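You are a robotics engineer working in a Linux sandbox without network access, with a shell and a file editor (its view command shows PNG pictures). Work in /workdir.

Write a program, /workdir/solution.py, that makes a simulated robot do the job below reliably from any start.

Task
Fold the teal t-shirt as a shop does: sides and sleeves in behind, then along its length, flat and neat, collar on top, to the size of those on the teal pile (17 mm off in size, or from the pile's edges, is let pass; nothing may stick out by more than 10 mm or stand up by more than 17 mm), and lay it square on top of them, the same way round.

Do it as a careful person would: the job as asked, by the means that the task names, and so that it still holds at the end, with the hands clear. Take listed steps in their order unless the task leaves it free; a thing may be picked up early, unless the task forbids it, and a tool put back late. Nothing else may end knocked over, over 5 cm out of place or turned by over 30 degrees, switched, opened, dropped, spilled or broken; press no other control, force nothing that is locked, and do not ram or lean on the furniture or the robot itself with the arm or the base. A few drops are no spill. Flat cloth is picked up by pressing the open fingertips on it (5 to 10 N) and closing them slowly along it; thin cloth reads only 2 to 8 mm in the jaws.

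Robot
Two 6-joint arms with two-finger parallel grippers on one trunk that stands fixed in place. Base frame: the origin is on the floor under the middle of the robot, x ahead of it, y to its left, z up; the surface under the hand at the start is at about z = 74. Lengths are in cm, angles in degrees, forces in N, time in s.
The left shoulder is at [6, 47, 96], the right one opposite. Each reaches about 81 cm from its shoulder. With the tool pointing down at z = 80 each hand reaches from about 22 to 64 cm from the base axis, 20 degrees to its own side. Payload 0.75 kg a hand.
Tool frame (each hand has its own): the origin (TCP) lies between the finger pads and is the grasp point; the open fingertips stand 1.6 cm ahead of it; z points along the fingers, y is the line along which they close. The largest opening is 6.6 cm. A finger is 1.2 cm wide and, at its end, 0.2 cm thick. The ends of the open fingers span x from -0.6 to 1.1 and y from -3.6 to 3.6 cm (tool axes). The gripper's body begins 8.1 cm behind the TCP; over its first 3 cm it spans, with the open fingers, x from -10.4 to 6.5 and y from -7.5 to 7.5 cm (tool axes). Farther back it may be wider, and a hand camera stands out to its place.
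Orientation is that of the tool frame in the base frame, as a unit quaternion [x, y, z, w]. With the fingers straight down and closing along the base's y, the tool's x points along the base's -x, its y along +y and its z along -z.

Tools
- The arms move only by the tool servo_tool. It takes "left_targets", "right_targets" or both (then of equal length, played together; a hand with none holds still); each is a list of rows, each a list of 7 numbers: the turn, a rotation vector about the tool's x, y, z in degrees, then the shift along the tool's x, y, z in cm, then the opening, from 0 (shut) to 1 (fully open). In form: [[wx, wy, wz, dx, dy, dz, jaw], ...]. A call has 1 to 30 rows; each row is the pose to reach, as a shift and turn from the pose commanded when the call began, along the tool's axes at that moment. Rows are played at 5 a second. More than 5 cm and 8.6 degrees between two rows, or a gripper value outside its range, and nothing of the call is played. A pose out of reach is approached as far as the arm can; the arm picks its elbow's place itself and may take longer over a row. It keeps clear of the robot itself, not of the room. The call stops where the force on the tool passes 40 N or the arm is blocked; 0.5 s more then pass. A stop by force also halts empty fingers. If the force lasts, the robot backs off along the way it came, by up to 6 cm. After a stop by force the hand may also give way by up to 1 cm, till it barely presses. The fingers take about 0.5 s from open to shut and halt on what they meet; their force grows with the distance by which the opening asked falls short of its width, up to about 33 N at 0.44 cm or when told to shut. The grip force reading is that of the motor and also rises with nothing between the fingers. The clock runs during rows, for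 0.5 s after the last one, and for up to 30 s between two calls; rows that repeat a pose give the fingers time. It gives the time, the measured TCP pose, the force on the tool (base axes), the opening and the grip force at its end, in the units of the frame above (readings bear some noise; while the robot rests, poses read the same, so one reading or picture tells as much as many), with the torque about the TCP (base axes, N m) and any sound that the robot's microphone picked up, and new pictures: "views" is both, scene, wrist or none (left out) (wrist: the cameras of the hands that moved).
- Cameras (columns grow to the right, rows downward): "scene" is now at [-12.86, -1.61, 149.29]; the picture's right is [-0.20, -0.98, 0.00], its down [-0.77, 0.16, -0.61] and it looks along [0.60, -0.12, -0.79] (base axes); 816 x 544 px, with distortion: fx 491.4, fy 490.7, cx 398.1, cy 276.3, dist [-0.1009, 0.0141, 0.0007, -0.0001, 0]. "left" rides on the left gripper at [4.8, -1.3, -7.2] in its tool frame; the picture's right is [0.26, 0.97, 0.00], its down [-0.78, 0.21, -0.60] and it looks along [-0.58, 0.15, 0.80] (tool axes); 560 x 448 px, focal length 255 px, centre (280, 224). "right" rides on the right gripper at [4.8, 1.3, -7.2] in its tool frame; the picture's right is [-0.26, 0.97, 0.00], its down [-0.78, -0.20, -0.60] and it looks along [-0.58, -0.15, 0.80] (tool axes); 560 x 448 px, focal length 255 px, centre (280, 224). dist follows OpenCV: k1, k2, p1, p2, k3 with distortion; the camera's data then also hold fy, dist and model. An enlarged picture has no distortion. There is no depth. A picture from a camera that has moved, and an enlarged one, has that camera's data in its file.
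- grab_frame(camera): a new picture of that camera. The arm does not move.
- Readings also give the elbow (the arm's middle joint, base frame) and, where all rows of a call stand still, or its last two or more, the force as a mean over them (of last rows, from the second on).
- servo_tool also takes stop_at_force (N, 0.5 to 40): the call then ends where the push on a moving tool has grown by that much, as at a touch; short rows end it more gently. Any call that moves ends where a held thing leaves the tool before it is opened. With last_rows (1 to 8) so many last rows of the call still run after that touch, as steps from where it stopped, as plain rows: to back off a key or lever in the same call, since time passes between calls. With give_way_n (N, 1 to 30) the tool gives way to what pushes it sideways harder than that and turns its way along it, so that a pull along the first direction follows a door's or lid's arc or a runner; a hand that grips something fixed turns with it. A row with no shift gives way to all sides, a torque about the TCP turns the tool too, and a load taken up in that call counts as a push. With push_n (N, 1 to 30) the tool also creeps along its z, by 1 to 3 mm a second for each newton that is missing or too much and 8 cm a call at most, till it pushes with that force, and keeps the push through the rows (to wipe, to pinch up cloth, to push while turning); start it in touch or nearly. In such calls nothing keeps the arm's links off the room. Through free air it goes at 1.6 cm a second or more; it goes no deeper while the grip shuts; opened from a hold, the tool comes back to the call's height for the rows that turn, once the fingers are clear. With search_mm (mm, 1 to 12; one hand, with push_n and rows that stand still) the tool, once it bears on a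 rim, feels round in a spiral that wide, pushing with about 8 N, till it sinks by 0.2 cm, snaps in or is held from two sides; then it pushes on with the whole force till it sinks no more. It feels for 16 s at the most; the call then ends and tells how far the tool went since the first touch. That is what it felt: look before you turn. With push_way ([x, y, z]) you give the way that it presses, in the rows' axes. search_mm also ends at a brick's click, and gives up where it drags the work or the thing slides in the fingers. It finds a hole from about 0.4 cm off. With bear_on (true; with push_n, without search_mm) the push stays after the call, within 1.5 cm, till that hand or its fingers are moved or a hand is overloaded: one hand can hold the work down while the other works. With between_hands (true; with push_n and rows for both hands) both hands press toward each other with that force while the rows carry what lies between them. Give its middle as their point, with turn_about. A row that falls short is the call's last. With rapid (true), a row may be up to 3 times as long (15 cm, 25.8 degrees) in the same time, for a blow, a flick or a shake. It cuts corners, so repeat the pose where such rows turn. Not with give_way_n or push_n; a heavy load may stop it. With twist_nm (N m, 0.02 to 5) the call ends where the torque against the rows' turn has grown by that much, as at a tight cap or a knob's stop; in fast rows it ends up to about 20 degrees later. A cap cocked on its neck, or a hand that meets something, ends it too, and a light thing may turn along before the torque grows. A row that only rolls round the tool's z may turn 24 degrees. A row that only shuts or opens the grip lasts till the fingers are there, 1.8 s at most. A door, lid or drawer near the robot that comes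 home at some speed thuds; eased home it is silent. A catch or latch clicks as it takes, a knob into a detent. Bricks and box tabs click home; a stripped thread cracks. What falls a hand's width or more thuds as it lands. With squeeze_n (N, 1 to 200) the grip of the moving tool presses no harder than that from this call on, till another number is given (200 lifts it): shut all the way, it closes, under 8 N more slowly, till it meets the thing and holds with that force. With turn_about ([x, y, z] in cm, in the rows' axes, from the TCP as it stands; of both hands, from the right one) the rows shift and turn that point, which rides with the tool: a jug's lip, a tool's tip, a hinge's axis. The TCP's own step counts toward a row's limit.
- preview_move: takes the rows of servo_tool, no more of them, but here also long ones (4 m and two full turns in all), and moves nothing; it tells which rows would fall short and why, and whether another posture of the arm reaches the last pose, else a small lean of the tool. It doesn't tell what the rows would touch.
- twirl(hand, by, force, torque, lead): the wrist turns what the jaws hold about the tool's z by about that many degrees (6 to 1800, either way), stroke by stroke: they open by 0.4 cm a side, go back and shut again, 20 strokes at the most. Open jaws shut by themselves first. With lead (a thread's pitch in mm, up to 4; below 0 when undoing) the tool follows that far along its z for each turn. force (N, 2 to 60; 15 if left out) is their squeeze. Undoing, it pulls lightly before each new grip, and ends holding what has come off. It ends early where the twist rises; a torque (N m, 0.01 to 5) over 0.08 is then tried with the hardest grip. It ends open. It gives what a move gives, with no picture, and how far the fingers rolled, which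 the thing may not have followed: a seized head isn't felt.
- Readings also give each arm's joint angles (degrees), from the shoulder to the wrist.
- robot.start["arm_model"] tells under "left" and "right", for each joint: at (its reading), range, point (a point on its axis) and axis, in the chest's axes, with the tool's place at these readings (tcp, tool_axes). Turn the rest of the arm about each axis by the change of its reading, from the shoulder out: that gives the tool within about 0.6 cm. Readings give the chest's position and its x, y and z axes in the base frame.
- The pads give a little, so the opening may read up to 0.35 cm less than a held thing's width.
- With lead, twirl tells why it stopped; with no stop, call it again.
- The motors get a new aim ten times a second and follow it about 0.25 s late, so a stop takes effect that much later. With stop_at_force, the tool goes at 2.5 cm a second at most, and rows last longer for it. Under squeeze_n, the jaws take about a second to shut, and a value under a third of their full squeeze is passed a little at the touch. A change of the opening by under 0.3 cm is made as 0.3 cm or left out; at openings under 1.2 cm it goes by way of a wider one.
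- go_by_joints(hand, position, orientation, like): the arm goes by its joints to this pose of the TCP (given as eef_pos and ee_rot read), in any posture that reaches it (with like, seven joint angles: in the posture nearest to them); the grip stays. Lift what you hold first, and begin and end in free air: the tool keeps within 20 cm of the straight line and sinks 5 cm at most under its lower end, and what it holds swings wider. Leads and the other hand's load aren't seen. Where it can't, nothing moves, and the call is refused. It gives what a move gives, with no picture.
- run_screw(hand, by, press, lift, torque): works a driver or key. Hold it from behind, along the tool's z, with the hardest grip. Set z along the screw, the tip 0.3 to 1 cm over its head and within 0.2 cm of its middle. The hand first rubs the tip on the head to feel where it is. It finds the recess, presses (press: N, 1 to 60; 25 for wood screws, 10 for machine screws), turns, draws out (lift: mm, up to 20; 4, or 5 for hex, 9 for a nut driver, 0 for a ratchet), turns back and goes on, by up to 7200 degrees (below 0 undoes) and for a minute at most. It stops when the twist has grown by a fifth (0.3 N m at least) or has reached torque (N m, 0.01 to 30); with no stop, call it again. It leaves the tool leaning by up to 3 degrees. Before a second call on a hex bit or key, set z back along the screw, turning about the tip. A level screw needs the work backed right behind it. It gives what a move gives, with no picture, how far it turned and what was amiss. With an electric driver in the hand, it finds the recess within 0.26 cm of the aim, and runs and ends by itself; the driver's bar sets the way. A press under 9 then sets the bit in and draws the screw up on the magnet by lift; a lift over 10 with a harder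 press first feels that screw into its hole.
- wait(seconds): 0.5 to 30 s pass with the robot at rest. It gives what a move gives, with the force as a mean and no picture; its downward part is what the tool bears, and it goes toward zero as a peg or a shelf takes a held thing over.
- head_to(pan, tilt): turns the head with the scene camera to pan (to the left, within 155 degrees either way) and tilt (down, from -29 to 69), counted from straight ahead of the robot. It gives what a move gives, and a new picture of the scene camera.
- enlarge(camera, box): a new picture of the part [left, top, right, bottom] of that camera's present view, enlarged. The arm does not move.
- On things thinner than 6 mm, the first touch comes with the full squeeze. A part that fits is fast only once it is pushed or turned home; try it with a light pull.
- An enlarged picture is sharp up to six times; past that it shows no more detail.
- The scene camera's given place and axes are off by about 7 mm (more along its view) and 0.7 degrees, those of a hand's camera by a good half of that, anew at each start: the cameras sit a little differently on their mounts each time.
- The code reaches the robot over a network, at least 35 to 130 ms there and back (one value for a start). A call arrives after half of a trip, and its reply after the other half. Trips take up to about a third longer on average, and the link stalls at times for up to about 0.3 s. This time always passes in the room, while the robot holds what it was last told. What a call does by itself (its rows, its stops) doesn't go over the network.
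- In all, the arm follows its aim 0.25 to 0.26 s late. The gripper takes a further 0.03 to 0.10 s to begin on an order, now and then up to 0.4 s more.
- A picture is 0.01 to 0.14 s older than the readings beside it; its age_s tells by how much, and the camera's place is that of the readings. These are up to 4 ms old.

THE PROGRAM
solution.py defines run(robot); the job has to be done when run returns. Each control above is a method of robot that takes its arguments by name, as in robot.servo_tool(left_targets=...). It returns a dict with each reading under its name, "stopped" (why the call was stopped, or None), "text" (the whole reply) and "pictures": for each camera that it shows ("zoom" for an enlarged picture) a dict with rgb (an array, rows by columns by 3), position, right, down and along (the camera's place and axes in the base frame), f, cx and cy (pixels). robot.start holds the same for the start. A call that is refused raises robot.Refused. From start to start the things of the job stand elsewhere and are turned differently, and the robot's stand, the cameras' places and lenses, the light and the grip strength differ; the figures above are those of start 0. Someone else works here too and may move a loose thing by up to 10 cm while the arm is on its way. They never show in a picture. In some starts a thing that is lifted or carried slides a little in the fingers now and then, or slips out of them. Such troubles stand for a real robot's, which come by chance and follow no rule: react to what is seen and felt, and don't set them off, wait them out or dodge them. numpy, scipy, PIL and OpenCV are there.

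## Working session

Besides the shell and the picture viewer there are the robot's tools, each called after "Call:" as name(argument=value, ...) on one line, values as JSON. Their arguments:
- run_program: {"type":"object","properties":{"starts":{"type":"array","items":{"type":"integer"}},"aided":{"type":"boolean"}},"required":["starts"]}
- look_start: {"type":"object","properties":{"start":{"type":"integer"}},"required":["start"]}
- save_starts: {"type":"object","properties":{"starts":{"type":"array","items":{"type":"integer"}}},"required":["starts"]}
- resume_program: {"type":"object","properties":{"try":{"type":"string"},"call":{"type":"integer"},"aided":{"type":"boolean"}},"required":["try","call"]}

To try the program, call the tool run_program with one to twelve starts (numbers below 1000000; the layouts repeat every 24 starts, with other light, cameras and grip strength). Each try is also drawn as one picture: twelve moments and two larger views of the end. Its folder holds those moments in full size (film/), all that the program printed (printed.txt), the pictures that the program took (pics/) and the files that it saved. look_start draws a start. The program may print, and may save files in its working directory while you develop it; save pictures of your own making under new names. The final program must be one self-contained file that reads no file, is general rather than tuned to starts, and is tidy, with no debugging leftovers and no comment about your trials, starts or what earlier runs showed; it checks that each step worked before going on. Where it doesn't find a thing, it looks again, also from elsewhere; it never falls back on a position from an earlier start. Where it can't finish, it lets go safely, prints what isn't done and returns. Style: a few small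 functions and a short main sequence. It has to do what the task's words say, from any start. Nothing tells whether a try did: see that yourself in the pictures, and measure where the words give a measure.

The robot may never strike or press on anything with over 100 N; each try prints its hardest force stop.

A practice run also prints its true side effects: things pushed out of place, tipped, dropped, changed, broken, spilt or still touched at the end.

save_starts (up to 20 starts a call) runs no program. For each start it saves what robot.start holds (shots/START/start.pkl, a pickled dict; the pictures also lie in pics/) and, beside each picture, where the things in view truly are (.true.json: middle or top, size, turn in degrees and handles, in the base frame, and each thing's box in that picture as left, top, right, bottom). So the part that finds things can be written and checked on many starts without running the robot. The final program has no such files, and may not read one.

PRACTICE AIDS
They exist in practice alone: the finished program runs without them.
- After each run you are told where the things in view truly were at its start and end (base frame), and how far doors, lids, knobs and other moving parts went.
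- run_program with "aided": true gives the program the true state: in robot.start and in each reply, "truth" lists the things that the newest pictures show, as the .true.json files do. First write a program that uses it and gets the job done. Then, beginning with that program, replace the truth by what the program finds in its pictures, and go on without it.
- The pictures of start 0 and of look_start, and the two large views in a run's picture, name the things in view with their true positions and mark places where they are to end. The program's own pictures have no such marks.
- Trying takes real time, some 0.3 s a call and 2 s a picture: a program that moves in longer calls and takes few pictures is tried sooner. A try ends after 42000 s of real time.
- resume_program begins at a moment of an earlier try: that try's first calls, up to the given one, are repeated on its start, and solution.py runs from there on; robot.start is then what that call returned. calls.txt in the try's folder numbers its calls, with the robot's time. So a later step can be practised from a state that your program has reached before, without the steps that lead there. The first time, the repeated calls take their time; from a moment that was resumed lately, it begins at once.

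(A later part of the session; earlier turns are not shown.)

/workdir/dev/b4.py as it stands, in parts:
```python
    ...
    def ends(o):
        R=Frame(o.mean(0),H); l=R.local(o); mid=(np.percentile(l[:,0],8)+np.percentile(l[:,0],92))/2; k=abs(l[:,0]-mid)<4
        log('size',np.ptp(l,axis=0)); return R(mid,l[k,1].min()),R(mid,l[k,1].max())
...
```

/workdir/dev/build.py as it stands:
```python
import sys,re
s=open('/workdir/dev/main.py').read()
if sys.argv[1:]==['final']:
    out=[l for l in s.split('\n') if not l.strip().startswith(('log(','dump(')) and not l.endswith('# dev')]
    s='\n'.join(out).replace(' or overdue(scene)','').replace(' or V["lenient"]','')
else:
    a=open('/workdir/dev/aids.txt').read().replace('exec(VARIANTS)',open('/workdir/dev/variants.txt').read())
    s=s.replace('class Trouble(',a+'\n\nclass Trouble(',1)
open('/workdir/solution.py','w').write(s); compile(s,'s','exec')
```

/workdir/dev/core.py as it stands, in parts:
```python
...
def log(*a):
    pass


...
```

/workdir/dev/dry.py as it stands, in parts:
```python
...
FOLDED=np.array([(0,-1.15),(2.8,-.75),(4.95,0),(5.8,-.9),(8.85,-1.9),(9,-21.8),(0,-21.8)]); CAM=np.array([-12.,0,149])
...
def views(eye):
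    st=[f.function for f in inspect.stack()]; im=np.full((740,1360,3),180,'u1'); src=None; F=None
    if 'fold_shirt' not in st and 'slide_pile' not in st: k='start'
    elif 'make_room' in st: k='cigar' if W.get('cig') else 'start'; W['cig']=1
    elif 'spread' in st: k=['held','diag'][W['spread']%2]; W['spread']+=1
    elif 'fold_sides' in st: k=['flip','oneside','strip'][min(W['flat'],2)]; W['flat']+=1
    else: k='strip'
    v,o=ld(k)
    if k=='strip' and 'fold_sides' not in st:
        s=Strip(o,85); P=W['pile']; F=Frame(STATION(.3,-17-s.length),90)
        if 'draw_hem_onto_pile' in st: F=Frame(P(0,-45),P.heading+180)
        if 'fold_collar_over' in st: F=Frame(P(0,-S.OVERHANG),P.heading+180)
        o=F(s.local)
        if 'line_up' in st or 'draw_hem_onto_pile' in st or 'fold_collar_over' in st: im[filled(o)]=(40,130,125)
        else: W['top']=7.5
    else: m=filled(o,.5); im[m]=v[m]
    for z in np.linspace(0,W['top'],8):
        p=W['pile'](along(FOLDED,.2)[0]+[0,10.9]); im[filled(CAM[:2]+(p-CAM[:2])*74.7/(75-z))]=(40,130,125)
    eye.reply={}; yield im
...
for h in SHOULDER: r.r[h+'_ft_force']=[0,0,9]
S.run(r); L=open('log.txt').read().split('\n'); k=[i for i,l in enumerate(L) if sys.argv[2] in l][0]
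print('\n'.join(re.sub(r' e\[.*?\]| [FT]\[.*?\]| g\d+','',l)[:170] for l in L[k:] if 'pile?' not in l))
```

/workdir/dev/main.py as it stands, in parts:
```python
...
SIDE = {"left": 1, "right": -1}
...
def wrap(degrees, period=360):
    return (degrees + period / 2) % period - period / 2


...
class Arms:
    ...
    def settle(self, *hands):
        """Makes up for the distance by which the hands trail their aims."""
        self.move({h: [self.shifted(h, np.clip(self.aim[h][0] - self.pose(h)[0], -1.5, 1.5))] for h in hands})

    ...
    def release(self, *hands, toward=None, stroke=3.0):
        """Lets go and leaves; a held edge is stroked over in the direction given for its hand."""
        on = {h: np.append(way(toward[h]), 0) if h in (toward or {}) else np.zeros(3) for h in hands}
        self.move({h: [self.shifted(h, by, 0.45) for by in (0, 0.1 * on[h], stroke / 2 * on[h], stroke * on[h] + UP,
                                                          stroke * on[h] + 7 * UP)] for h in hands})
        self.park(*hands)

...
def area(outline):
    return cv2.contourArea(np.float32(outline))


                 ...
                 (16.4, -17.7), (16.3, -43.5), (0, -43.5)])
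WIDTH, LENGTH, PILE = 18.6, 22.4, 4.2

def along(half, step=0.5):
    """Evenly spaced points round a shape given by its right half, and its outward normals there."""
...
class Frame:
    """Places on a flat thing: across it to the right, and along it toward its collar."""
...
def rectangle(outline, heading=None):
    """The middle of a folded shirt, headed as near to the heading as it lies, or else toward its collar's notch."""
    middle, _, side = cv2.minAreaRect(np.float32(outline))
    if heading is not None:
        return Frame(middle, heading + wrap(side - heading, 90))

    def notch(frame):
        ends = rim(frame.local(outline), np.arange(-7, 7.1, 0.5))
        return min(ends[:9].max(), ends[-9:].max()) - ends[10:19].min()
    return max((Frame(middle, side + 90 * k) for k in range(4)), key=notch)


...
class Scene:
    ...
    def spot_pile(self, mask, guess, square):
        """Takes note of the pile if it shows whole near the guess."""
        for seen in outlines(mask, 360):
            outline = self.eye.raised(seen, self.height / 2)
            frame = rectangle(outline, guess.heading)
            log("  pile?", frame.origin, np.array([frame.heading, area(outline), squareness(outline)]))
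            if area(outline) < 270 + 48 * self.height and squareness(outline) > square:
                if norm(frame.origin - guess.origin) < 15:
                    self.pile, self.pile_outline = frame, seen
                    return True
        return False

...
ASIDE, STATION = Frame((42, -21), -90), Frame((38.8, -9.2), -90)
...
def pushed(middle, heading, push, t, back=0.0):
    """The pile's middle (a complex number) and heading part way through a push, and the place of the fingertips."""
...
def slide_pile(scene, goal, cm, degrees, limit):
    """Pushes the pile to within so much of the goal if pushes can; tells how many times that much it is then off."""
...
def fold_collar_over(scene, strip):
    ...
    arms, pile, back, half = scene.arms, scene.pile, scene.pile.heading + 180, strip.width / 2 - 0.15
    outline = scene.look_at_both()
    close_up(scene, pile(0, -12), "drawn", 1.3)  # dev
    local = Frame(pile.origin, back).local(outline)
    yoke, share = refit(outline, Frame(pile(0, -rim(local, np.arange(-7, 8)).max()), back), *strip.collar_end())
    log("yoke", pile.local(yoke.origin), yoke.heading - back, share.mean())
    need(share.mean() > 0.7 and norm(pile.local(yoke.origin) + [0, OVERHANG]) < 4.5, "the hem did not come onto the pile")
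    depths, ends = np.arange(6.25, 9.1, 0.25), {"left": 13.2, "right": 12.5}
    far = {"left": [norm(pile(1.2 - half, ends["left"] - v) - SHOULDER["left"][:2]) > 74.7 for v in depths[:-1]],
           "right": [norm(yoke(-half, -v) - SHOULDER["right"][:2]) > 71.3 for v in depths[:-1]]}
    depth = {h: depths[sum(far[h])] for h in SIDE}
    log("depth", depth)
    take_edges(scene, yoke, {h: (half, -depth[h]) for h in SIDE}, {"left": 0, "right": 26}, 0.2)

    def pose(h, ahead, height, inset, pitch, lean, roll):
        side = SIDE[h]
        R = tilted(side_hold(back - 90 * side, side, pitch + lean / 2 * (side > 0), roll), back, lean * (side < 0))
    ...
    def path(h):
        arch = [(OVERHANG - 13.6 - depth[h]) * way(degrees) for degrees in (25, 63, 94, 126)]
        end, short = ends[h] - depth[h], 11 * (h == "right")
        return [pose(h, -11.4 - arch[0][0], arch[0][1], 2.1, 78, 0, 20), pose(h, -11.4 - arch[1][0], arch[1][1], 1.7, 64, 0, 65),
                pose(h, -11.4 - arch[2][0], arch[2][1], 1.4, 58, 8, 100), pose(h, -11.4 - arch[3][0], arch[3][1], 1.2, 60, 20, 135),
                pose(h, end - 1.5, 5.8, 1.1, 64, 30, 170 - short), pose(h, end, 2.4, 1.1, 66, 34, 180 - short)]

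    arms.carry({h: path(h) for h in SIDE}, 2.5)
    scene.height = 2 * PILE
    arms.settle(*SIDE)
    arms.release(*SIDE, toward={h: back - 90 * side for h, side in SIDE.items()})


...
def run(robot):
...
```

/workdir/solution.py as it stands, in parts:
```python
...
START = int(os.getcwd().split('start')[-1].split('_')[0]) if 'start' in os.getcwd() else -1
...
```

```bash
cd /workdir && python3 - <<'E'
s=open('dev/main.py').read()
s=s.replace("return max((Frame(middle, side + 90 * k) for k in range(4)), key=notch)","return max((Frame(middle, wrap(side + 90 * k)) for k in range(4)), key=notch)")
s=s.replace("area(outline) < 270 + 48 * self.height","area(outline) < 320 + 35 * self.height")
open('dev/main.py','w').write(s)
s=open('dev/dry.py').read()
s=s.replace("p=W['pile'](along(FOLDED,.2)[0]+[0,10.9])","p=W['pile'](.94*(along(FOLDED,.2)[0]+[0,10.9]))").replace("S.run(r)","S.ATTEMPTS=1; S.run(r)")
open('dev/dry.py','w').write(s)
E
python3 dev/build.py; python3 dev/dry.py 1 home
```

```text
The shirt lies folded on the pile.
[0|25] home [ 55.13 -14.53] -27.929004669189453 [0. 0. 0. 0. 0. 0. 0. 0. 0. 0. 0. 0.]
[0|25] look make_room area 329 top_z None
  t=27.7 | l [37.6 18.4  8.3] lean0 o4.60 
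  t=28.8 | l [37.6 18.4  2.1] lean0 o4.60 
  t=29.7 | l [37.6 18.4 -0.1] lean0 o4.60 
  t=30.4 | l [37.6 18.4 -0.1] lean0 o0.30 
  t=31.3 | l [37.6 18.4  2.8] lean0 o0.30 
  t=35.2 | l [62. 50. 54.] lean55 o0.30 
  t=39.1 | l [31.  10.   2.5] lean0 o0.30 
  t=40.8 | l [31.  10.   9.5] lean0 o2.97 
  t=43.1 | l [24. 64. 38.] lean0 o6.60 
[1|43] look make_room area 499 top_z None
[1|43] pile [ 55.13 -14.53] -27.9 off 5.17 [270.     4.    -0.15   0.6 ]
  t=45.8 | r [59.  -2.1  7.6] lean32 o5.61 
  t=48.1 | r [55.9 -8.5  1.6] lean15 o5.61 
  t=48.8 | r [57.  -6.2  1.6] lean20 o5.61 
  t=51.5 | r [ 24. -64.  38.] lean0 o6.60 
[1|52] expect [ 53.87 -18.38] -25.5
[1|52] pile [ 54.5 -17.8] -24.7 off 5.44 [270.    18.    -0.15  -2.7 ]
  t=54.2 | r [62.4 -7.4  7.6] lean31 o5.61 
  t=57.5 | r [ 52.9 -31.6   1.6] lean22 o5.61 
  t=58.2 | r [ 55.3 -30.8   1.6] lean18 o5.61 
  t=60.3 | r [ 24. -64.  38.] lean0 o6.60 
[1|60] expect [ 42.69 -31.65] -73.3
[2|60] pile [ 42.27 -31.34] -72.4 off 3.13 [180.   11.    0.   -1.4]
  t=63.2 | r [ 44.6 -46.    7.6] lean22 o5.61 
  t=65.7 | r [ 38.6 -32.3   1.6] lean22 o5.61 
  t=66.4 | r [ 38.7 -34.8   1.6] lean22 o5.61 
  t=69.1 | r [ 24. -64.  38.] lean0 o6.60 
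[2|69] expect [ 40.37 -20.5 ] -87.8
[2|69] pile [ 40.36 -20.44] -87.0 off 0.53 None
[2|69] look make_room area 499 top_z None
  t=71.4 | l [56.3 28.5  8.3] lean0 o4.60 
  t=72.5 | l [56.3 28.5  2.1] lean0 o4.60 
  t=73.4 | l [56.3 28.5 -0.3] lean0 o4.60 
  t=74.1 | l [56.3 28.5 -0.3] lean0 o0.30 
  t=75.0 | l [56.3 28.5  2.8] lean0 o0.30 
  t=78.9 | l [33. -3. 54.] lean57 o0.30 
  t=83.0 | l [52.  50.   2.5] lean0 o0.30 
[2|83] look spread area 544 top_z None
  t=86.1 | r [37.7  5.6  8.5] lean12 o4.60 
  t=87.2 | r [37.7  5.6  2.3] lean12 o4.60 
  t=88.1 | r [37.7  5.6 -0.2] lean12 o4.60 
  t=88.8 | r [37.7  5.6 -0.2] lean12 o0.30 
  t=89.7 | r [37.7  5.6  3. ] lean12 o0.30 
[2|90] span 48.649359360854675 46.649359360854675
  t=92.8 | l [62.  47.6 36. ] lean23 o0.30 | r [62. -1. 36.] lean63 o0.30 
  t=96.3 | l [32.4 48.5  1.5] lean12 o0.30 | r [29.  -0.   1.5] lean11 o0.30 
  t=98.0 | l [32.4 48.5  8.5] lean12 o2.97 
  t=99.5 | l [24. 64. 38.] lean0 o6.60 
[2|100] look spread area 919 top_z None
[2|100] diag [49.92 37.16] 40.51306856014951 0.9512195121951219
  t=101.8 | l [54.1 24.9  8.3] lean0 o4.60 
  t=102.9 | l [54.1 24.9  2.1] lean0 o4.60 
  t=103.8 | l [54.1 24.9 -0.2] lean0 o4.60 
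  t=104.5 | l [54.1 24.9 -0.2] lean0 o0.30 
  t=105.4 | l [54.1 24.9  2.8] lean0 o0.30 
[2|105] span 36.34610967550274 35.34610967550274
  t=108.9 | l [75.6 31.8 42. ] lean68 o0.30 | r [65. -3. 42.] lean76 o0.30 
  t=113.0 | l [33.2 37.9  1.5] lean13 o0.30 | r [27.5  2.   1.5] lean7 o0.30 
  t=114.7 | l [33.2 37.9  8.5] lean13 o2.97 | r [27.5  2.   8.5] lean7 o2.97 
  t=118.2 | l [24. 64. 38.] lean0 o6.60 | r [ 24. -64.  38.] lean0 o6.60 
[3|118] look fold_sides area 1233 top_z None
[3|118] flat [44.01 42.44] [81.1  79.75 79.44  1.    1.    1.  ] [-1.53 -0.61] face 0.047 umin -13.0 True False
  t=121.1 | r [51.7 -1.5  8.7] lean22 o4.80 
  t=122.2 | r [51.7 -1.5  2.5] lean22 o4.80 
  t=123.1 | r [51.7 -1.5 -0. ] lean22 o4.80 
  t=124.4 | r [48.9 -0.7 -0. ] lean22 o0.30 
  t=125.3 | r [49.4 -1.1  3. ] lean22 o0.30 
  t=128.2 | l [52.2 37.2  8.3] lean0 o4.60 
  t=129.3 | l [52.2 37.2  2.1] lean0 o4.60 
  t=130.2 | l [52.2 37.2 -0.1] lean0 o4.60 
  t=130.9 | l [52.2 37.2 -0.1] lean0 o0.30 
  t=131.8 | l [52.2 37.2  2.8] lean0 o0.30 
[3|132] span 39.0 38.373318781048376
  t=135.1 | l [77.1 34.1 41. ] lean69 o0.30 | r [65. -3. 41.] lean75 o0.30 
  t=139.2 | l [33.8 39.2  1.5] lean13 o0.30 | r [26.   1.   1.5] lean3 o0.30 
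  t=141.1 | r [36.8  1.   1.2] lean9 o0.30 
  t=141.8 | r [36.8  1.   1.2] lean9 o0.30 
  t=143.5 | l [30.8 39.2  8.5] lean13 o2.97 | r [39.8  1.   8.2] lean8 o2.97 
  t=146.6 | l [24. 64. 38.] lean0 o6.60 | r [ 24. -64.  38.] lean0 o6.60 
[4|147] look fold_sides area 1134 top_z None
[4|147] flat [39.97 43.89] [88.34 92.64 86.85  0.98  0.95  1.  ] [ 0.32 -0.04] face 0.007 umin -9.3 True True
[4|147] first fold [-8.96 -9.54] [9.2 9.3 9.4 9.5 9.5 9.4 9.4 9.3 9.1 8.9 8.8]
  t=149.5 | r [54.5  0.4  8.9] lean32 o4.80 | l [61.1 27.9  8.3] lean2 o4.80 
  t=150.6 | r [54.5  0.4  2.7] lean32 o4.80 | l [61.1 27.9  2.1] lean2 o4.80 
  t=151.5 | r [54.5  0.4  0.1] lean32 o4.80 | l [61.1 27.9 -0.3] lean2 o4.80 
  t=152.8 | r [51.9  2.2  0.1] lean32 o0.30 | l [59.1 29.5 -0.3] lean2 o0.30 
  t=153.7 | r [52.4  1.7  3. ] lean32 o0.30 | l [59.1 29.3  3. ] lean2 o0.30 
  t=156.8 | l [39.7 30.1  1.6] lean17 o0.30 | r [44.2  2.   1.6] lean25 o0.30 !!left JOINT [  27.   18. -177.]
  t=157.5 | l [39.7 30.1  1.6] lean17 o0.30 | r [44.2  2.   1.6] lean25 o0.30 !!left JOINT [  27.   18. -177.]
  t=159.2 | l [36.7 30.2  8.6] lean17 o2.97 | r [41.2  2.1  8.6] lean25 o2.97 !!left JOINT [  23.   24. -175.]
  t=162.3 | l [24. 64. 38.] lean0 o6.60 | r [ 24. -64.  38.] lean0 o6.60 
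[4|162] look fold_sides area 826 top_z None
[4|162] strip [41.64 43.8 ] [84.82 44.35 19.27  0.43] True [9.  9.5 9.7 9.9 9.8 9.8 9.9 9.9 9.8 9.7 9.5 9.2 9.1 9.1] [ 8.8 10.7  9.9  9.3  9.5  9.6  9.6  9.5  9.4  9.5  9
  t=165.4 | l [41.3 40.2  8.3] lean0 o3.30 | r [38.1  4.6  8.8] lean30 o3.30 
  t=166.5 | l [41.3 40.2  2.1] lean0 o3.30 | r [38.1  4.6  2.6] lean30 o3.30 
  t=167.4 | l [41.3 40.2  0. ] lean0 o3.30 | r [38.1  4.6  0.2] lean30 o3.30 
  t=168.9 | l [38.4 49.1  0. ] lean0 o3.30 | r [38.3 13.2  0.2] lean30 o3.30 
  t=170.0 | l [38.5 48.5  7. ] lean0 o3.30 | r [38.5 12.8  7.2] lean30 o3.30 
  t=173.1 | l [24. 64. 38.] lean0 o6.60 | r [ 24. -64.  38.] lean0 o6.60 
[5|173] strip [41.64 43.8 ] [84.82 44.35 19.27  0.42] True [9.  9.5 9.7 9.9 9.8 9.8 9.9 9.9 9.8 9.7 9.5 9.2 9.1 9.1] [ 8.8 10.7  9.9  9.3  9.5  9.6  9.6  9.5  9.4  9.5  9
[5|173] look line_up area 819 top_z None
[5|173] strip [38.32 51.89] [89.95 44.13 19.16  0.36] True [9.  9.5 9.7 9.9 9.8 9.8 9.9 9.9 9.8 9.6 9.5 9.2 9.  8.9] [ 8.9 10.6  9.8  9.3  9.5  9.6  9.5  9.4  9.3  9.5  9
[5|173] strip [41.64 43.8 ] [84.82 44.35 19.27  0.42] True [9.  9.5 9.7 9.9 9.8 9.8 9.9 9.9 9.8 9.7 9.5 9.2 9.1 9.1] [ 8.8 10.7  9.9  9.3  9.5  9.6  9.6  9.5  9.4  9.5  9
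[5|173] pile [ 40.36 -20.44] -87.0 off 0.43 None
[5|173] strip [41.64 43.8 ] [84.82 44.35 19.27  0.42] True [9.  9.5 9.7 9.9 9.8 9.8 9.9 9.9 9.8 9.7 9.5 9.2 9.1 9.1] [ 8.8 10.7  9.9  9.3  9.5  9.6  9.6  9.5  9.4  9.5  9
[5|173] pile [ 40.36 -20.44] -87.0 off 7.09 [270.     1.5    0.15  -1.4 ]
  t=175.4 | r [ 53.3 -23.5   7.6] lean16 o5.61 
  t=177.7 | r [ 48.7 -23.8   1.6] lean22 o5.61 
  t=178.4 | r [ 51.2 -23.8   1.6] lean22 o5.61 
  t=180.5 | r [ 24. -64.  38.] lean0 o6.60 
[5|180] expect [ 38.85 -20.26] -89.1
[5|180] strip [41.64 43.8 ] [84.82 44.35 19.27  0.42] True [9.  9.5 9.7 9.9 9.8 9.8 9.9 9.9 9.8 9.7 9.5 9.2 9.1 9.1] [ 8.8 10.7  9.9  9.3  9.5  9.6  9.6  9.5  9.4  9.5  9
[5|180] pile [ 39.31 -20.52] -88.2 off 7.08 [180.  11.   0.   0.]
  t=183.2 | r [ 39.8 -35.2   7.6] lean22 o5.61 
  t=185.7 | r [ 39.3 -21.2   1.6] lean22 o5.61 
  t=186.4 | r [ 39.4 -23.7   1.6] lean22 o5.61 
  t=189.1 | r [ 24. -64.  38.] lean0 o6.60 
[5|189] expect [38.97 -9.53] -88.2
[5|189] strip [41.64 43.8 ] [84.82 44.35 19.27  0.42] True [9.  9.5 9.7 9.9 9.8 9.8 9.9 9.9 9.8 9.7 9.5 9.2 9.1 9.1] [ 8.8 10.7  9.9  9.3  9.5  9.6  9.6  9.5  9.4  9.5  9
[5|189] pile [38.83 -9.89] -89.2 off 0.43 None
  t=192.2 | l [47.3 10.4  8.6] lean16 o4.80 | r [29.6 10.4  8.6] lean16 o4.80 
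  t=193.3 | l [47.3 10.4  2.4] lean16 o4.80 | r [29.6 10.4  2.4] lean16 o4.80 
  t=194.2 | l [47.3 10.4  0.1] lean16 o4.80 | r [29.6 10.4 -0. ] lean16 o4.80 !!right PILE 1.9
  t=195.5 | l [44.6 10.2  0.1] lean16 o0.30 | r [32.5 10.2 -0.1] lean16 o0.30 !!right PILE 1.8
  t=196.4 | l [44.9 10.4  3. ] lean16 o0.30 | r [32.  10.4  3. ] lean16 o0.30 
[6|196] held at {'left': array([  6.58, -41.53]), 'right': array([ -6.3 , -41.53])}
  t=198.7 | l [46.2 -5.9  8.7] lean28 o0.30 | r [31.7 -6.1  8.7] lean18 o0.30 
[6|199] strip [41.64 43.8 ] [84.82 44.35 19.27  0.42] True [9.  9.5 9.7 9.9 9.8 9.8 9.9 9.9 9.8 9.7 9.5 9.2 9.1 9.1] [ 8.8 10.7  9.9  9.3  9.5  9.6  9.6  9.5  9.4  9.5  9
[6|199] look draw_hem_onto_pile area 1062 top_z None
[6|199] tail off -0.6640687329326589
  t=200.2 | l [ 46.3 -14.1   5.8] lean45 o0.30 | r [ 31.8 -13.9   5.8] lean18 o0.30 
  t=200.9 | l [ 46.3 -14.1   5.8] lean45 o0.30 | r [ 31.8 -13.9   5.8] lean18 o0.30 
  t=202.6 | l [ 49.3 -14.2  12.8] lean52 o2.97 | r [ 28.8 -13.9  12.8] lean18 o2.97 !!left PILE 2.5
  t=205.7 | l [24. 64. 38.] lean0 o6.60 | r [ 24. -64.  38.] lean0 o6.60 
[6|206] strip [41.64 43.8 ] [84.82 44.35 19.27  0.42] True [9.  9.5 9.7 9.9 9.8 9.8 9.9 9.9 9.8 9.7 9.5 9.2 9.1 9.1] [ 8.8 10.7  9.9  9.3  9.5  9.6  9.6  9.5  9.4  9.5  9
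[6|206] look fold_collar_over area 924 top_z None
[6|206] yoke [  0.46 -37.57] -0.14278441104279693 1.0
[6|206] depth {'left': np.float64(7.75), 'right': np.float64(7.0)}
  t=209.0 | l [47.1 20.   8.5] lean1 o4.80 | r [28.8 21.   9.2] lean40 o4.80 
  t=210.1 | l [47.1 20.   2.3] lean1 o4.80 | r [28.8 21.   3. ] lean40 o4.80 
  t=211.0 | l [47.1 20.   0.1] lean1 o4.80 | r [28.8 21.   0.3] lean40 o4.80 !!right PLATE 2.3
  t=212.3 | l [44.5 19.9  0.1] lean1 o0.30 | r [32.  20.3  0.3] lean42 o0.30 
  t=213.2 | l [44.7 20.   3.2] lean1 o0.30 | r [31.2 20.6  3.2] lean42 o0.30 
[6|213] held at {'left': array([ 6.73, -7.75]), 'right': array([-6.73, -7.  ])}
  t=219.5 | l [ 47.2 -15.2   6.6] lean49 o0.30 | r [ 30.6 -15.5   6.6] lean41 o0.30 !!left PILE 0.8
  t=220.2 | l [ 47.2 -15.2   6.6] lean49 o0.30 | r [ 30.6 -15.5   6.6] lean41 o0.30 !!left PILE 0.8
  t=221.9 | l [ 50.2 -15.2  13.6] lean56 o2.97 | r [ 27.6 -15.5  13.6] lean41 o2.97 !!left PILE 0.0
  t=224.6 | l [24. 64. 38.] lean0 o6.60 | r [ 24. -64.  38.] lean0 o6.60 !!left JUMP [-31.  -3.  45.]
[6|225] strip [41.64 43.8 ] [84.82 44.35 19.27  0.42] True [9.  9.5 9.7 9.9 9.8 9.8 9.9 9.9 9.8 9.7 9.5 9.2 9.1 9.1] [ 8.8 10.7  9.9  9.3  9.5  9.6  9.6  9.5  9.4  9.5  9
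[6|225] look check_result area 495 top_z None
  t=227.5 | r [31.7 -0.7 13.4] lean0 o2.64 
  t=228.6 | r [31.7 -0.7  7.2] lean0 o2.64 
  t=229.5 | r [31.7 -0.7  4.8] lean0 o2.64 
  t=230.4 | r [31.7 -0.7 10.8] lean0 o2.64 
  t=231.7 | r [45.7 -0.5 13.4] lean13 o2.64 
  t=232.8 | r [45.7 -0.5  7.2] lean12 o2.64 
  t=233.7 | r [45.7 -0.5  4.6] lean12 o2.64 
  t=234.6 | r [45.7 -0.5 10.6] lean12 o2.64 
  t=237.3 | r [ 24. -64.  38.] lean0 o6.60 
[7|237] strip [41.64 43.8 ] [84.82 44.35 19.27  0.42] True [9.  9.5 9.7 9.9 9.8 9.8 9.9 9.9 9.8 9.7 9.5 9.2 9.1 9.1] [ 8.8 10.7  9.9  9.3  9.5  9.6  9.6  9.5  9.4  9.5  9
[7|237] look check_result area 495 top_z None
[7|237] strip [41.64 43.8 ] [84.82 44.35 19.27  0.42] True [9.  9.5 9.7 9.9 9.8 9.8 9.9 9.9 9.8 9.7 9.5 9.2 9.1 9.1] [ 8.8 10.7  9.9  9.3  9.5  9.6  9.6  9.5  9.4  9.5  9
[7|237] pile [ 38.8  -10.13] -89.4 off 6.04 [ 0.   18.    0.15  0.6 ]
  t=240.2 | r [39.4  4.6  7.6] lean14 o5.61 
  t=243.3 | r [ 36.5 -16.7   1.6] lean22 o5.61 
  t=244.0 | r [ 36.  -14.2   1.6] lean22 o5.61 
  t=246.9 | r [ 24. -64.  38.] lean0 o6.60 
[7|247] expect [ 37.99 -28.32] -78.6
[7|247] strip [41.64 43.8 ] [84.82 44.35 19.27  0.42] True [9.  9.5 9.7 9.9 9.8 9.8 9.9 9.9 9.8 9.7 9.5 9.2 9.1 9.1] [ 8.8 10.7  9.9  9.3  9.5  9.6  9.6  9.5  9.4  9.5  9
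[7|247] pile [ 38.73 -28.71] -79.2 off 7.74 [90.  18.   0.   2.7]
  t=248.8 | r [ 27.  -35.4   7.6] lean0 o5.61 
  t=252.5 | r [ 52.2 -29.    1.6] lean22 o5.61 !!right JUMP [ 53.   4. -60.]
  t=253.2 | r [ 50.9 -31.1   1.6] lean22 o5.61 
  t=255.5 | r [ 24. -64.  38.] lean0 o6.60 
[7|255] expect [ 53.46 -18.35] -30.6
[7|255] strip [41.64 43.8 ] [84.82 44.35 19.27  0.42] True [9.  9.5 9.7 9.9 9.8 9.8 9.9 9.9 9.8 9.7 9.5 9.2 9.1 9.1] [ 8.8 10.7  9.9  9.3  9.5  9.6  9.6  9.5  9.4  9.5  9
[7|255] pile [ 53.47 -18.39] -30.4 off 1.50 [90.    4.   -0.15  0.6 ]
  t=257.8 | r [ 49.1 -30.7   7.6] lean22 o5.61 
  t=260.3 | r [ 52.4 -24.4   1.6] lean22 o5.61 
  t=261.0 | r [ 51.3 -26.6   1.6] lean22 o5.61 
  t=263.5 | r [ 24. -64.  38.] lean0 o6.60 
[7|263] expect [ 54.89 -14.6 ] -28.0
[7|263] strip [41.64 43.8 ] [84.82 44.35 19.27  0.42] True [9.  9.5 9.7 9.9 9.8 9.8 9.9 9.9 9.8 9.7 9.5 9.2 9.1 9.1] [ 8.8 10.7  9.9  9.3  9.5  9.6  9.6  9.5  9.4  9.5  9
[7|263] pile [ 55.2 -13.7] -25.9 off 0.30 None
[7|263] look run area 528 top_z None
```

```bash
cd /workdir && python3 - <<'E'
s=open('dev/main.py').read()
s=s.replace("scene.height = 2 * PILE\n    arms.settle(*SIDE)\n    arms.release(*SIDE, toward={h: back - 90 * side for h, side in SIDE.items()})","scene.height = LADEN\n    arms.settle(*SIDE)\n    arms.release(*SIDE, toward={h: back - 90 * side for h, side in SIDE.items()}, stroke=2.6)")
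s=s.replace("WIDTH, LENGTH, PILE = 18.6, 22.4, 4.2","WIDTH, LENGTH, PILE, LADEN = 18.6, 22.4, 4.2, 9.4").replace("> 74.7 for v","> 74.4 for v")
open('dev/main.py','w').write(s)
E
python3 dev/build.py
cat > dev/pushsim.py <<'E'
import sys,os; os.chdir('/workdir/tmp'); sys.path.insert(0,'/workdir'); import solution as S; from solution import *
L="0 (39.9,-35.2,-13) 1 (39.6,-25.3,7) 2 (39.5,-22.3,-6) 3 (48.8,-43,-21) 4 (46.4,-31.4,1) 5 (41.8,-29.6,-23) 6 (56.6,-19.8,14) 7 (37,-35.1,3) 8 (40.5,-30.1,-18) 9 (43,-29.7,31) 10 (52.2,-20.1,-14) 11 (39.5,-34.3,26) 12 (49,-25.5,-12) 13 (55.5,-23.8,-12) 14 (44.9,-25.2,-14) 15 (54.7,-14.6,-28) 16 (40.8,-31.3,6) 17 (47.5,-25.6,-14) 18 (52.2,-17.7,-12) 19 (43.9,-29.7,-11) 20 (41,-39.8,1) 21 (42.4,-45.6,-28) 22 (52.6,-20.5,31) 23 (41.6,-23.8,-30)".split()
rng=np.random.default_rng(int(sys.argv[1])); T=['']; N=np.zeros(3); K=[0]; S.log=lambda *a:0
class Sc:
    arms=None
    def find_pile(s,g): return g
def push(arms,pile,p):
    m,h,_=pushed(complex(*pile.origin),pile.heading,p,1); e=.35+.03*p[1]*(1+.5*abs(p[3])); N[K[0]]+=1
    F=Frame(np.array([m.real,m.imag])+rng.normal(0,e,2),h+rng.normal(0,1.2+2*e)); T[0]+=f' >({F.origin[0]:.0f},{F.origin[1]:.0f},{F.heading:.0f})'; return F
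S.push_pile=push; ends=[]; offs=[]
for k,v in zip(L[::2],L[1::2]):
    v=eval(v); s=Sc(); s.pile=home=Frame(v[:2],v[2]); s.height=PILE; T[0]=f'{k} {v}'; K[0]=0
    a=slide_pile(s,ASIDE,3.3,12,7); T[0]+=f' [{a:.1f}];'; K[0]=1; slide_pile(s,ASIDE,4,12,-1); b=slide_pile(s,STATION,1.6,4.5,2); T[0]+=f' [{b:.1f}]|'; ends.append([*s.pile.origin,s.pile.heading]); s.height=LADEN; K[0]=2
    c=slide_pile(s,home,2.8,15,20); T[0]+=f' [{c:.1f}]'; offs.append((a,b,c))
    if len(sys.argv)>2 or max(a,b,c)>1.2: print(T[0])
print(N/24,np.min(ends,0),np.max(ends,0),np.max(offs,0))
E
python3 dev/pushsim.py 1 v; python3 dev/pushsim.py 2
```

```text
0 (39.9, -35.2, -13) >(48,-22,-50) >(52,-17,-58) >(41,-21,-87) [0.3]; >(40,-12,-85) >(39,-9,-90) [0.1]| >(52,-29,-29) >(40,-27,-14) >(39,-35,-12) [0.3]
1 (39.6, -25.3, 7) >(38,-10,-42) >(46,-21,-79) >(43,-22,-91) [0.6]; >(37,-23,-90) >(39,-10,-89) [0.7]| >(51,-32,-30) >(53,-29,-31) >(39,-26,5) [0.2]
2 (39.5, -22.3, -6) >(39,-30,-29) >(48,-20,-69) >(40,-23,-90) [0.8]; >(38,-9,-91) [0.6]| >(46,-31,-34) >(37,-26,-11) >(39,-21,-10) [0.4]
3 (48.8, -43, -21) >(52,-35,-41) >(40,-19,-88) [0.8]; >(40,-12,-92) >(39,-10,-88) [0.4]| >(52,-32,-32) >(50,-42,-19) [0.4]
4 (46.4, -31.4, 1) >(51,-13,-46) >(40,-21,-84) [0.5]; >(38,-9,-96) >(38,-7,-95) >(45,-10,-112) >(48,-11,-113) >(39,-10,-93) [0.8]| >(53,-31,-35) >(43,-27,-2) >(46,-28,-0) >(47,-32,1) [0.3]
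5 (41.8, -29.6, -23) >(57,-35,-39) >(47,-17,-92) >(41,-17,-94) >(41,-21,-90) [0.3]; >(39,-10,-91) [0.5]| >(36,-10,-93) >(47,-33,-36) >(43,-30,-21) [0.6]
6 (56.6, -19.8, 14) >(54,-38,-36) >(43,-18,-104) >(45,-33,-88) >(43,-22,-90) [0.3]; >(44,-8,-96) >(40,-8,-91) >(38,-8,-88) [1.0]| >(49,-25,-25) >(55,-27,-6) >(56,-20,13) [0.3]
7 (37, -35.1, 3) >(41,-12,-62) >(39,-13,-63) >(43,-21,-90) [0.2]; >(40,-20,-93) >(41,-9,-90) >(38,-9,-88) [0.5]| >(53,-34,-26) >(50,-37,-20) >(37,-34,6) [0.5]
8 (40.5, -30.1, -18) >(56,-19,-65) >(51,-10,-81) >(55,-22,-97) >(41,-22,-90) [0.4]; >(39,-8,-93) [0.7]| >(49,-29,-33) >(43,-25,-31) >(40,-30,-18) [0.1]
9 (43, -29.7, 31) >(39,-9,-28) >(50,-23,-75) >(43,-24,-100) [1.0]; >(39,-23,-93) >(40,-13,-89) >(39,-9,-89) [0.5]| >(48,-24,-30) >(42,-37,7) >(41,-23,15) >(43,-31,36) [0.4]
10 (52.2, -20.1, -14) >(37,-10,-62) >(42,-21,-95) [0.4]; >(41,-11,-91) >(38,-11,-89) >(39,-8,-91) [0.5]| >(46,-29,-42) >(56,-21,-15) >(50,-34,-28) >(53,-19,-10) [0.6]
11 (39.5, -34.3, 26) >(41,-10,-41) >(49,-18,-73) >(39,-22,-88) [0.8]; >(40,-10,-86) [0.9]| >(53,-29,-28) >(57,-30,-18) >(38,-32,29) [0.9]
12 (49, -25.5, -12) >(60,-33,-33) >(51,-19,-80) >(43,-21,-88) [0.2]; >(38,-21,-91) >(39,-13,-86) >(38,-8,-89) [0.9]| >(49,-29,-29) >(52,-20,-25) >(53,-17,-15) >(50,-26,-9) [0.4]
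13 (55.5, -23.8, -12) >(34,-9,-74) >(41,-30,-96) >(42,-21,-90) [0.1]; >(41,-33,-89) >(36,-32,-106) >(39,-8,-92) [0.7]| >(44,-28,-28) >(50,-21,-20) >(55,-24,-12) [0.1]
14 (44.9, -25.2, -14) >(53,-29,-29) >(39,-10,-56) >(44,-29,-79) >(43,-19,-97) [0.7]; >(44,-9,-88) >(38,-9,-89) [0.6]| >(49,-28,-26) >(46,-26,-13) [0.5]
15 (54.7, -14.6, -28) >(44,-9,-58) >(41,-11,-68) >(43,-18,-87) >(42,-20,-94) [0.4]; >(42,-9,-96) >(39,-10,-90) [0.6]| >(38,3,-66) >(46,-7,-27) >(41,-4,-32) >(53,-14,-25) [0.7]
16 (40.8, -31.3, 6) >(62,-30,-23) >(47,-18,-71) >(41,-19,-86) [0.5]; >(40,-10,-87) >(39,-11,-90) >(39,-9,-91) [0.3]| >(49,-25,-44) >(40,-36,-6) >(40,-33,4) [0.6]
17 (47.5, -25.6, -14) >(59,-32,-29) >(47,-19,-80) >(48,-21,-82) >(43,-21,-90) [0.2]; >(44,-11,-106) >(38,-8,-91) [0.6]| >(36,-7,-83) >(54,-24,-23) >(53,-27,-16) >(47,-25,-12) [0.2]
18 (52.2, -17.7, -12) >(38,-12,-56) >(42,-22,-85) [0.4]; >(40,-15,-77) >(38,-9,-89) [0.3]| >(51,-24,-27) >(54,-17,-13) [0.6]
19 (43.9, -29.7, -11) >(45,-22,-35) >(38,-14,-64) >(42,-32,-82) >(43,-21,-92) [0.2]; >(43,-10,-95) >(38,-9,-91) [0.4]| >(51,-28,-28) >(43,-26,-4) >(43,-31,-10) [0.6]
20 (41, -39.8, 1) >(54,-19,-57) >(42,-22,-85) [0.4]; >(39,-14,-69) >(39,-23,-78) >(37,-14,-97) >(38,-9,-88) [0.6]| >(48,-32,-23) >(43,-30,-1) >(41,-40,-4) [0.3]
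21 (42.4, -45.6, -28) >(51,-38,-40) >(44,-23,-88) [0.9]; >(42,-23,-91) >(39,-11,-88) [0.9]| >(54,-28,-25) >(53,-31,-30) >(51,-33,-26) >(49,-37,-29) >(43,-45,-33) [0.4]
22 (52.6, -20.5, 31) >(50,-10,20) >(51,-33,-52) >(42,-23,-90) [0.5]; >(45,-8,-91) >(40,-9,-93) [0.6]| >(49,-33,-45) >(54,-20,-19) >(50,-38,-23) >(51,-39,-20) >(54,-20,21) [0.7]
23 (41.6, -23.8, -30) >(54,-36,-35) >(45,-20,-75) >(49,-38,-69) >(46,-38,-68) >(45,-33,-83) >(43,-27,-85) >(43,-21,-84) [0.5]; >(39,-21,-91) >(38,-23,-91) >(41,-8,-91) >(39,-7,-94) >(44,-7,-89) >(38,-9,-87) [0.7]| >(49,-29,-22) >(41,-23,-29) [0.3]
[3.21 2.5  3.25] [ 37.72 -10.54 -93.49] [ 39.6   -7.8  -85.87] [0.98 1.02 0.95]
12 (49, -25.5, -12) >(61,-31,-32) >(49,-18,-53) >(39,-23,-81) [0.9]; >(40,-7,-91) >(38,-7,-92) [1.2]| >(49,-27,-25) [0.9]
22 (52.6, -20.5, 31) >(50,-10,15) >(43,-32,-50) >(58,-22,-98) >(50,-23,-101) >(43,-22,-92) [0.4]; >(45,-7,-82) >(38,-7,-89) [1.2]| >(51,-23,-28) >(41,-18,-4) >(42,-23,5) >(52,-22,33) [0.7]
[3.58 2.42 3.12] [ 37.55 -10.23 -94.36] [ 40.07  -7.24 -85.55] [0.93 1.25 0.94]
```

```bash
cd /workdir && cat > dev/variants.txt <<'E'
V = dict(sleeve=(1, 2, 3)[START % 3], lenient=True, real=4500)
log('variant', V)
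E
python3 dev/build.py; python3 dev/dry.py 2 home | grep -E '!!|TROUB|shirt'
```

```text
The shirt lies folded on the pile.
  t=156.8 | l [38.2 31.1  1.6] lean16 o0.30 | r [44.2  2.   1.6] lean25 o0.30 !!left JOINT [  27.   17. -176.]
  t=157.5 | l [38.2 31.1  1.6] lean16 o0.30 | r [44.2  2.   1.6] lean25 o0.30 !!left JOINT [  27.   17. -176.]
  t=159.2 | l [35.2 31.2  8.6] lean16 o2.97 | r [41.2  2.1  8.6] lean25 o2.97 !!left JOINT [  22.   23. -174.]
  t=186.8 | l [47.3 10.4  0.1] lean16 o4.80 | r [29.6 10.4 -0. ] lean16 o4.80 !!right PILE 1.7
  t=188.1 | l [44.6 10.2  0.1] lean16 o0.30 | r [32.5 10.2 -0.1] lean16 o0.30 !!right PILE 1.6
  t=212.1 | l [ 47.8 -14.5   6.6] lean47 o0.30 | r [ 31.1 -13.6   6.6] lean41 o0.30 !!left PILE 1.2
  t=212.8 | l [ 47.8 -14.5   6.6] lean47 o0.30 | r [ 31.1 -13.6   6.6] lean41 o0.30 !!left PILE 1.2
  t=214.5 | l [ 50.4 -14.4  13.6] lean54 o2.97 | r [ 28.5 -13.7  13.6] lean41 o2.97 !!left PILE 0.5
```

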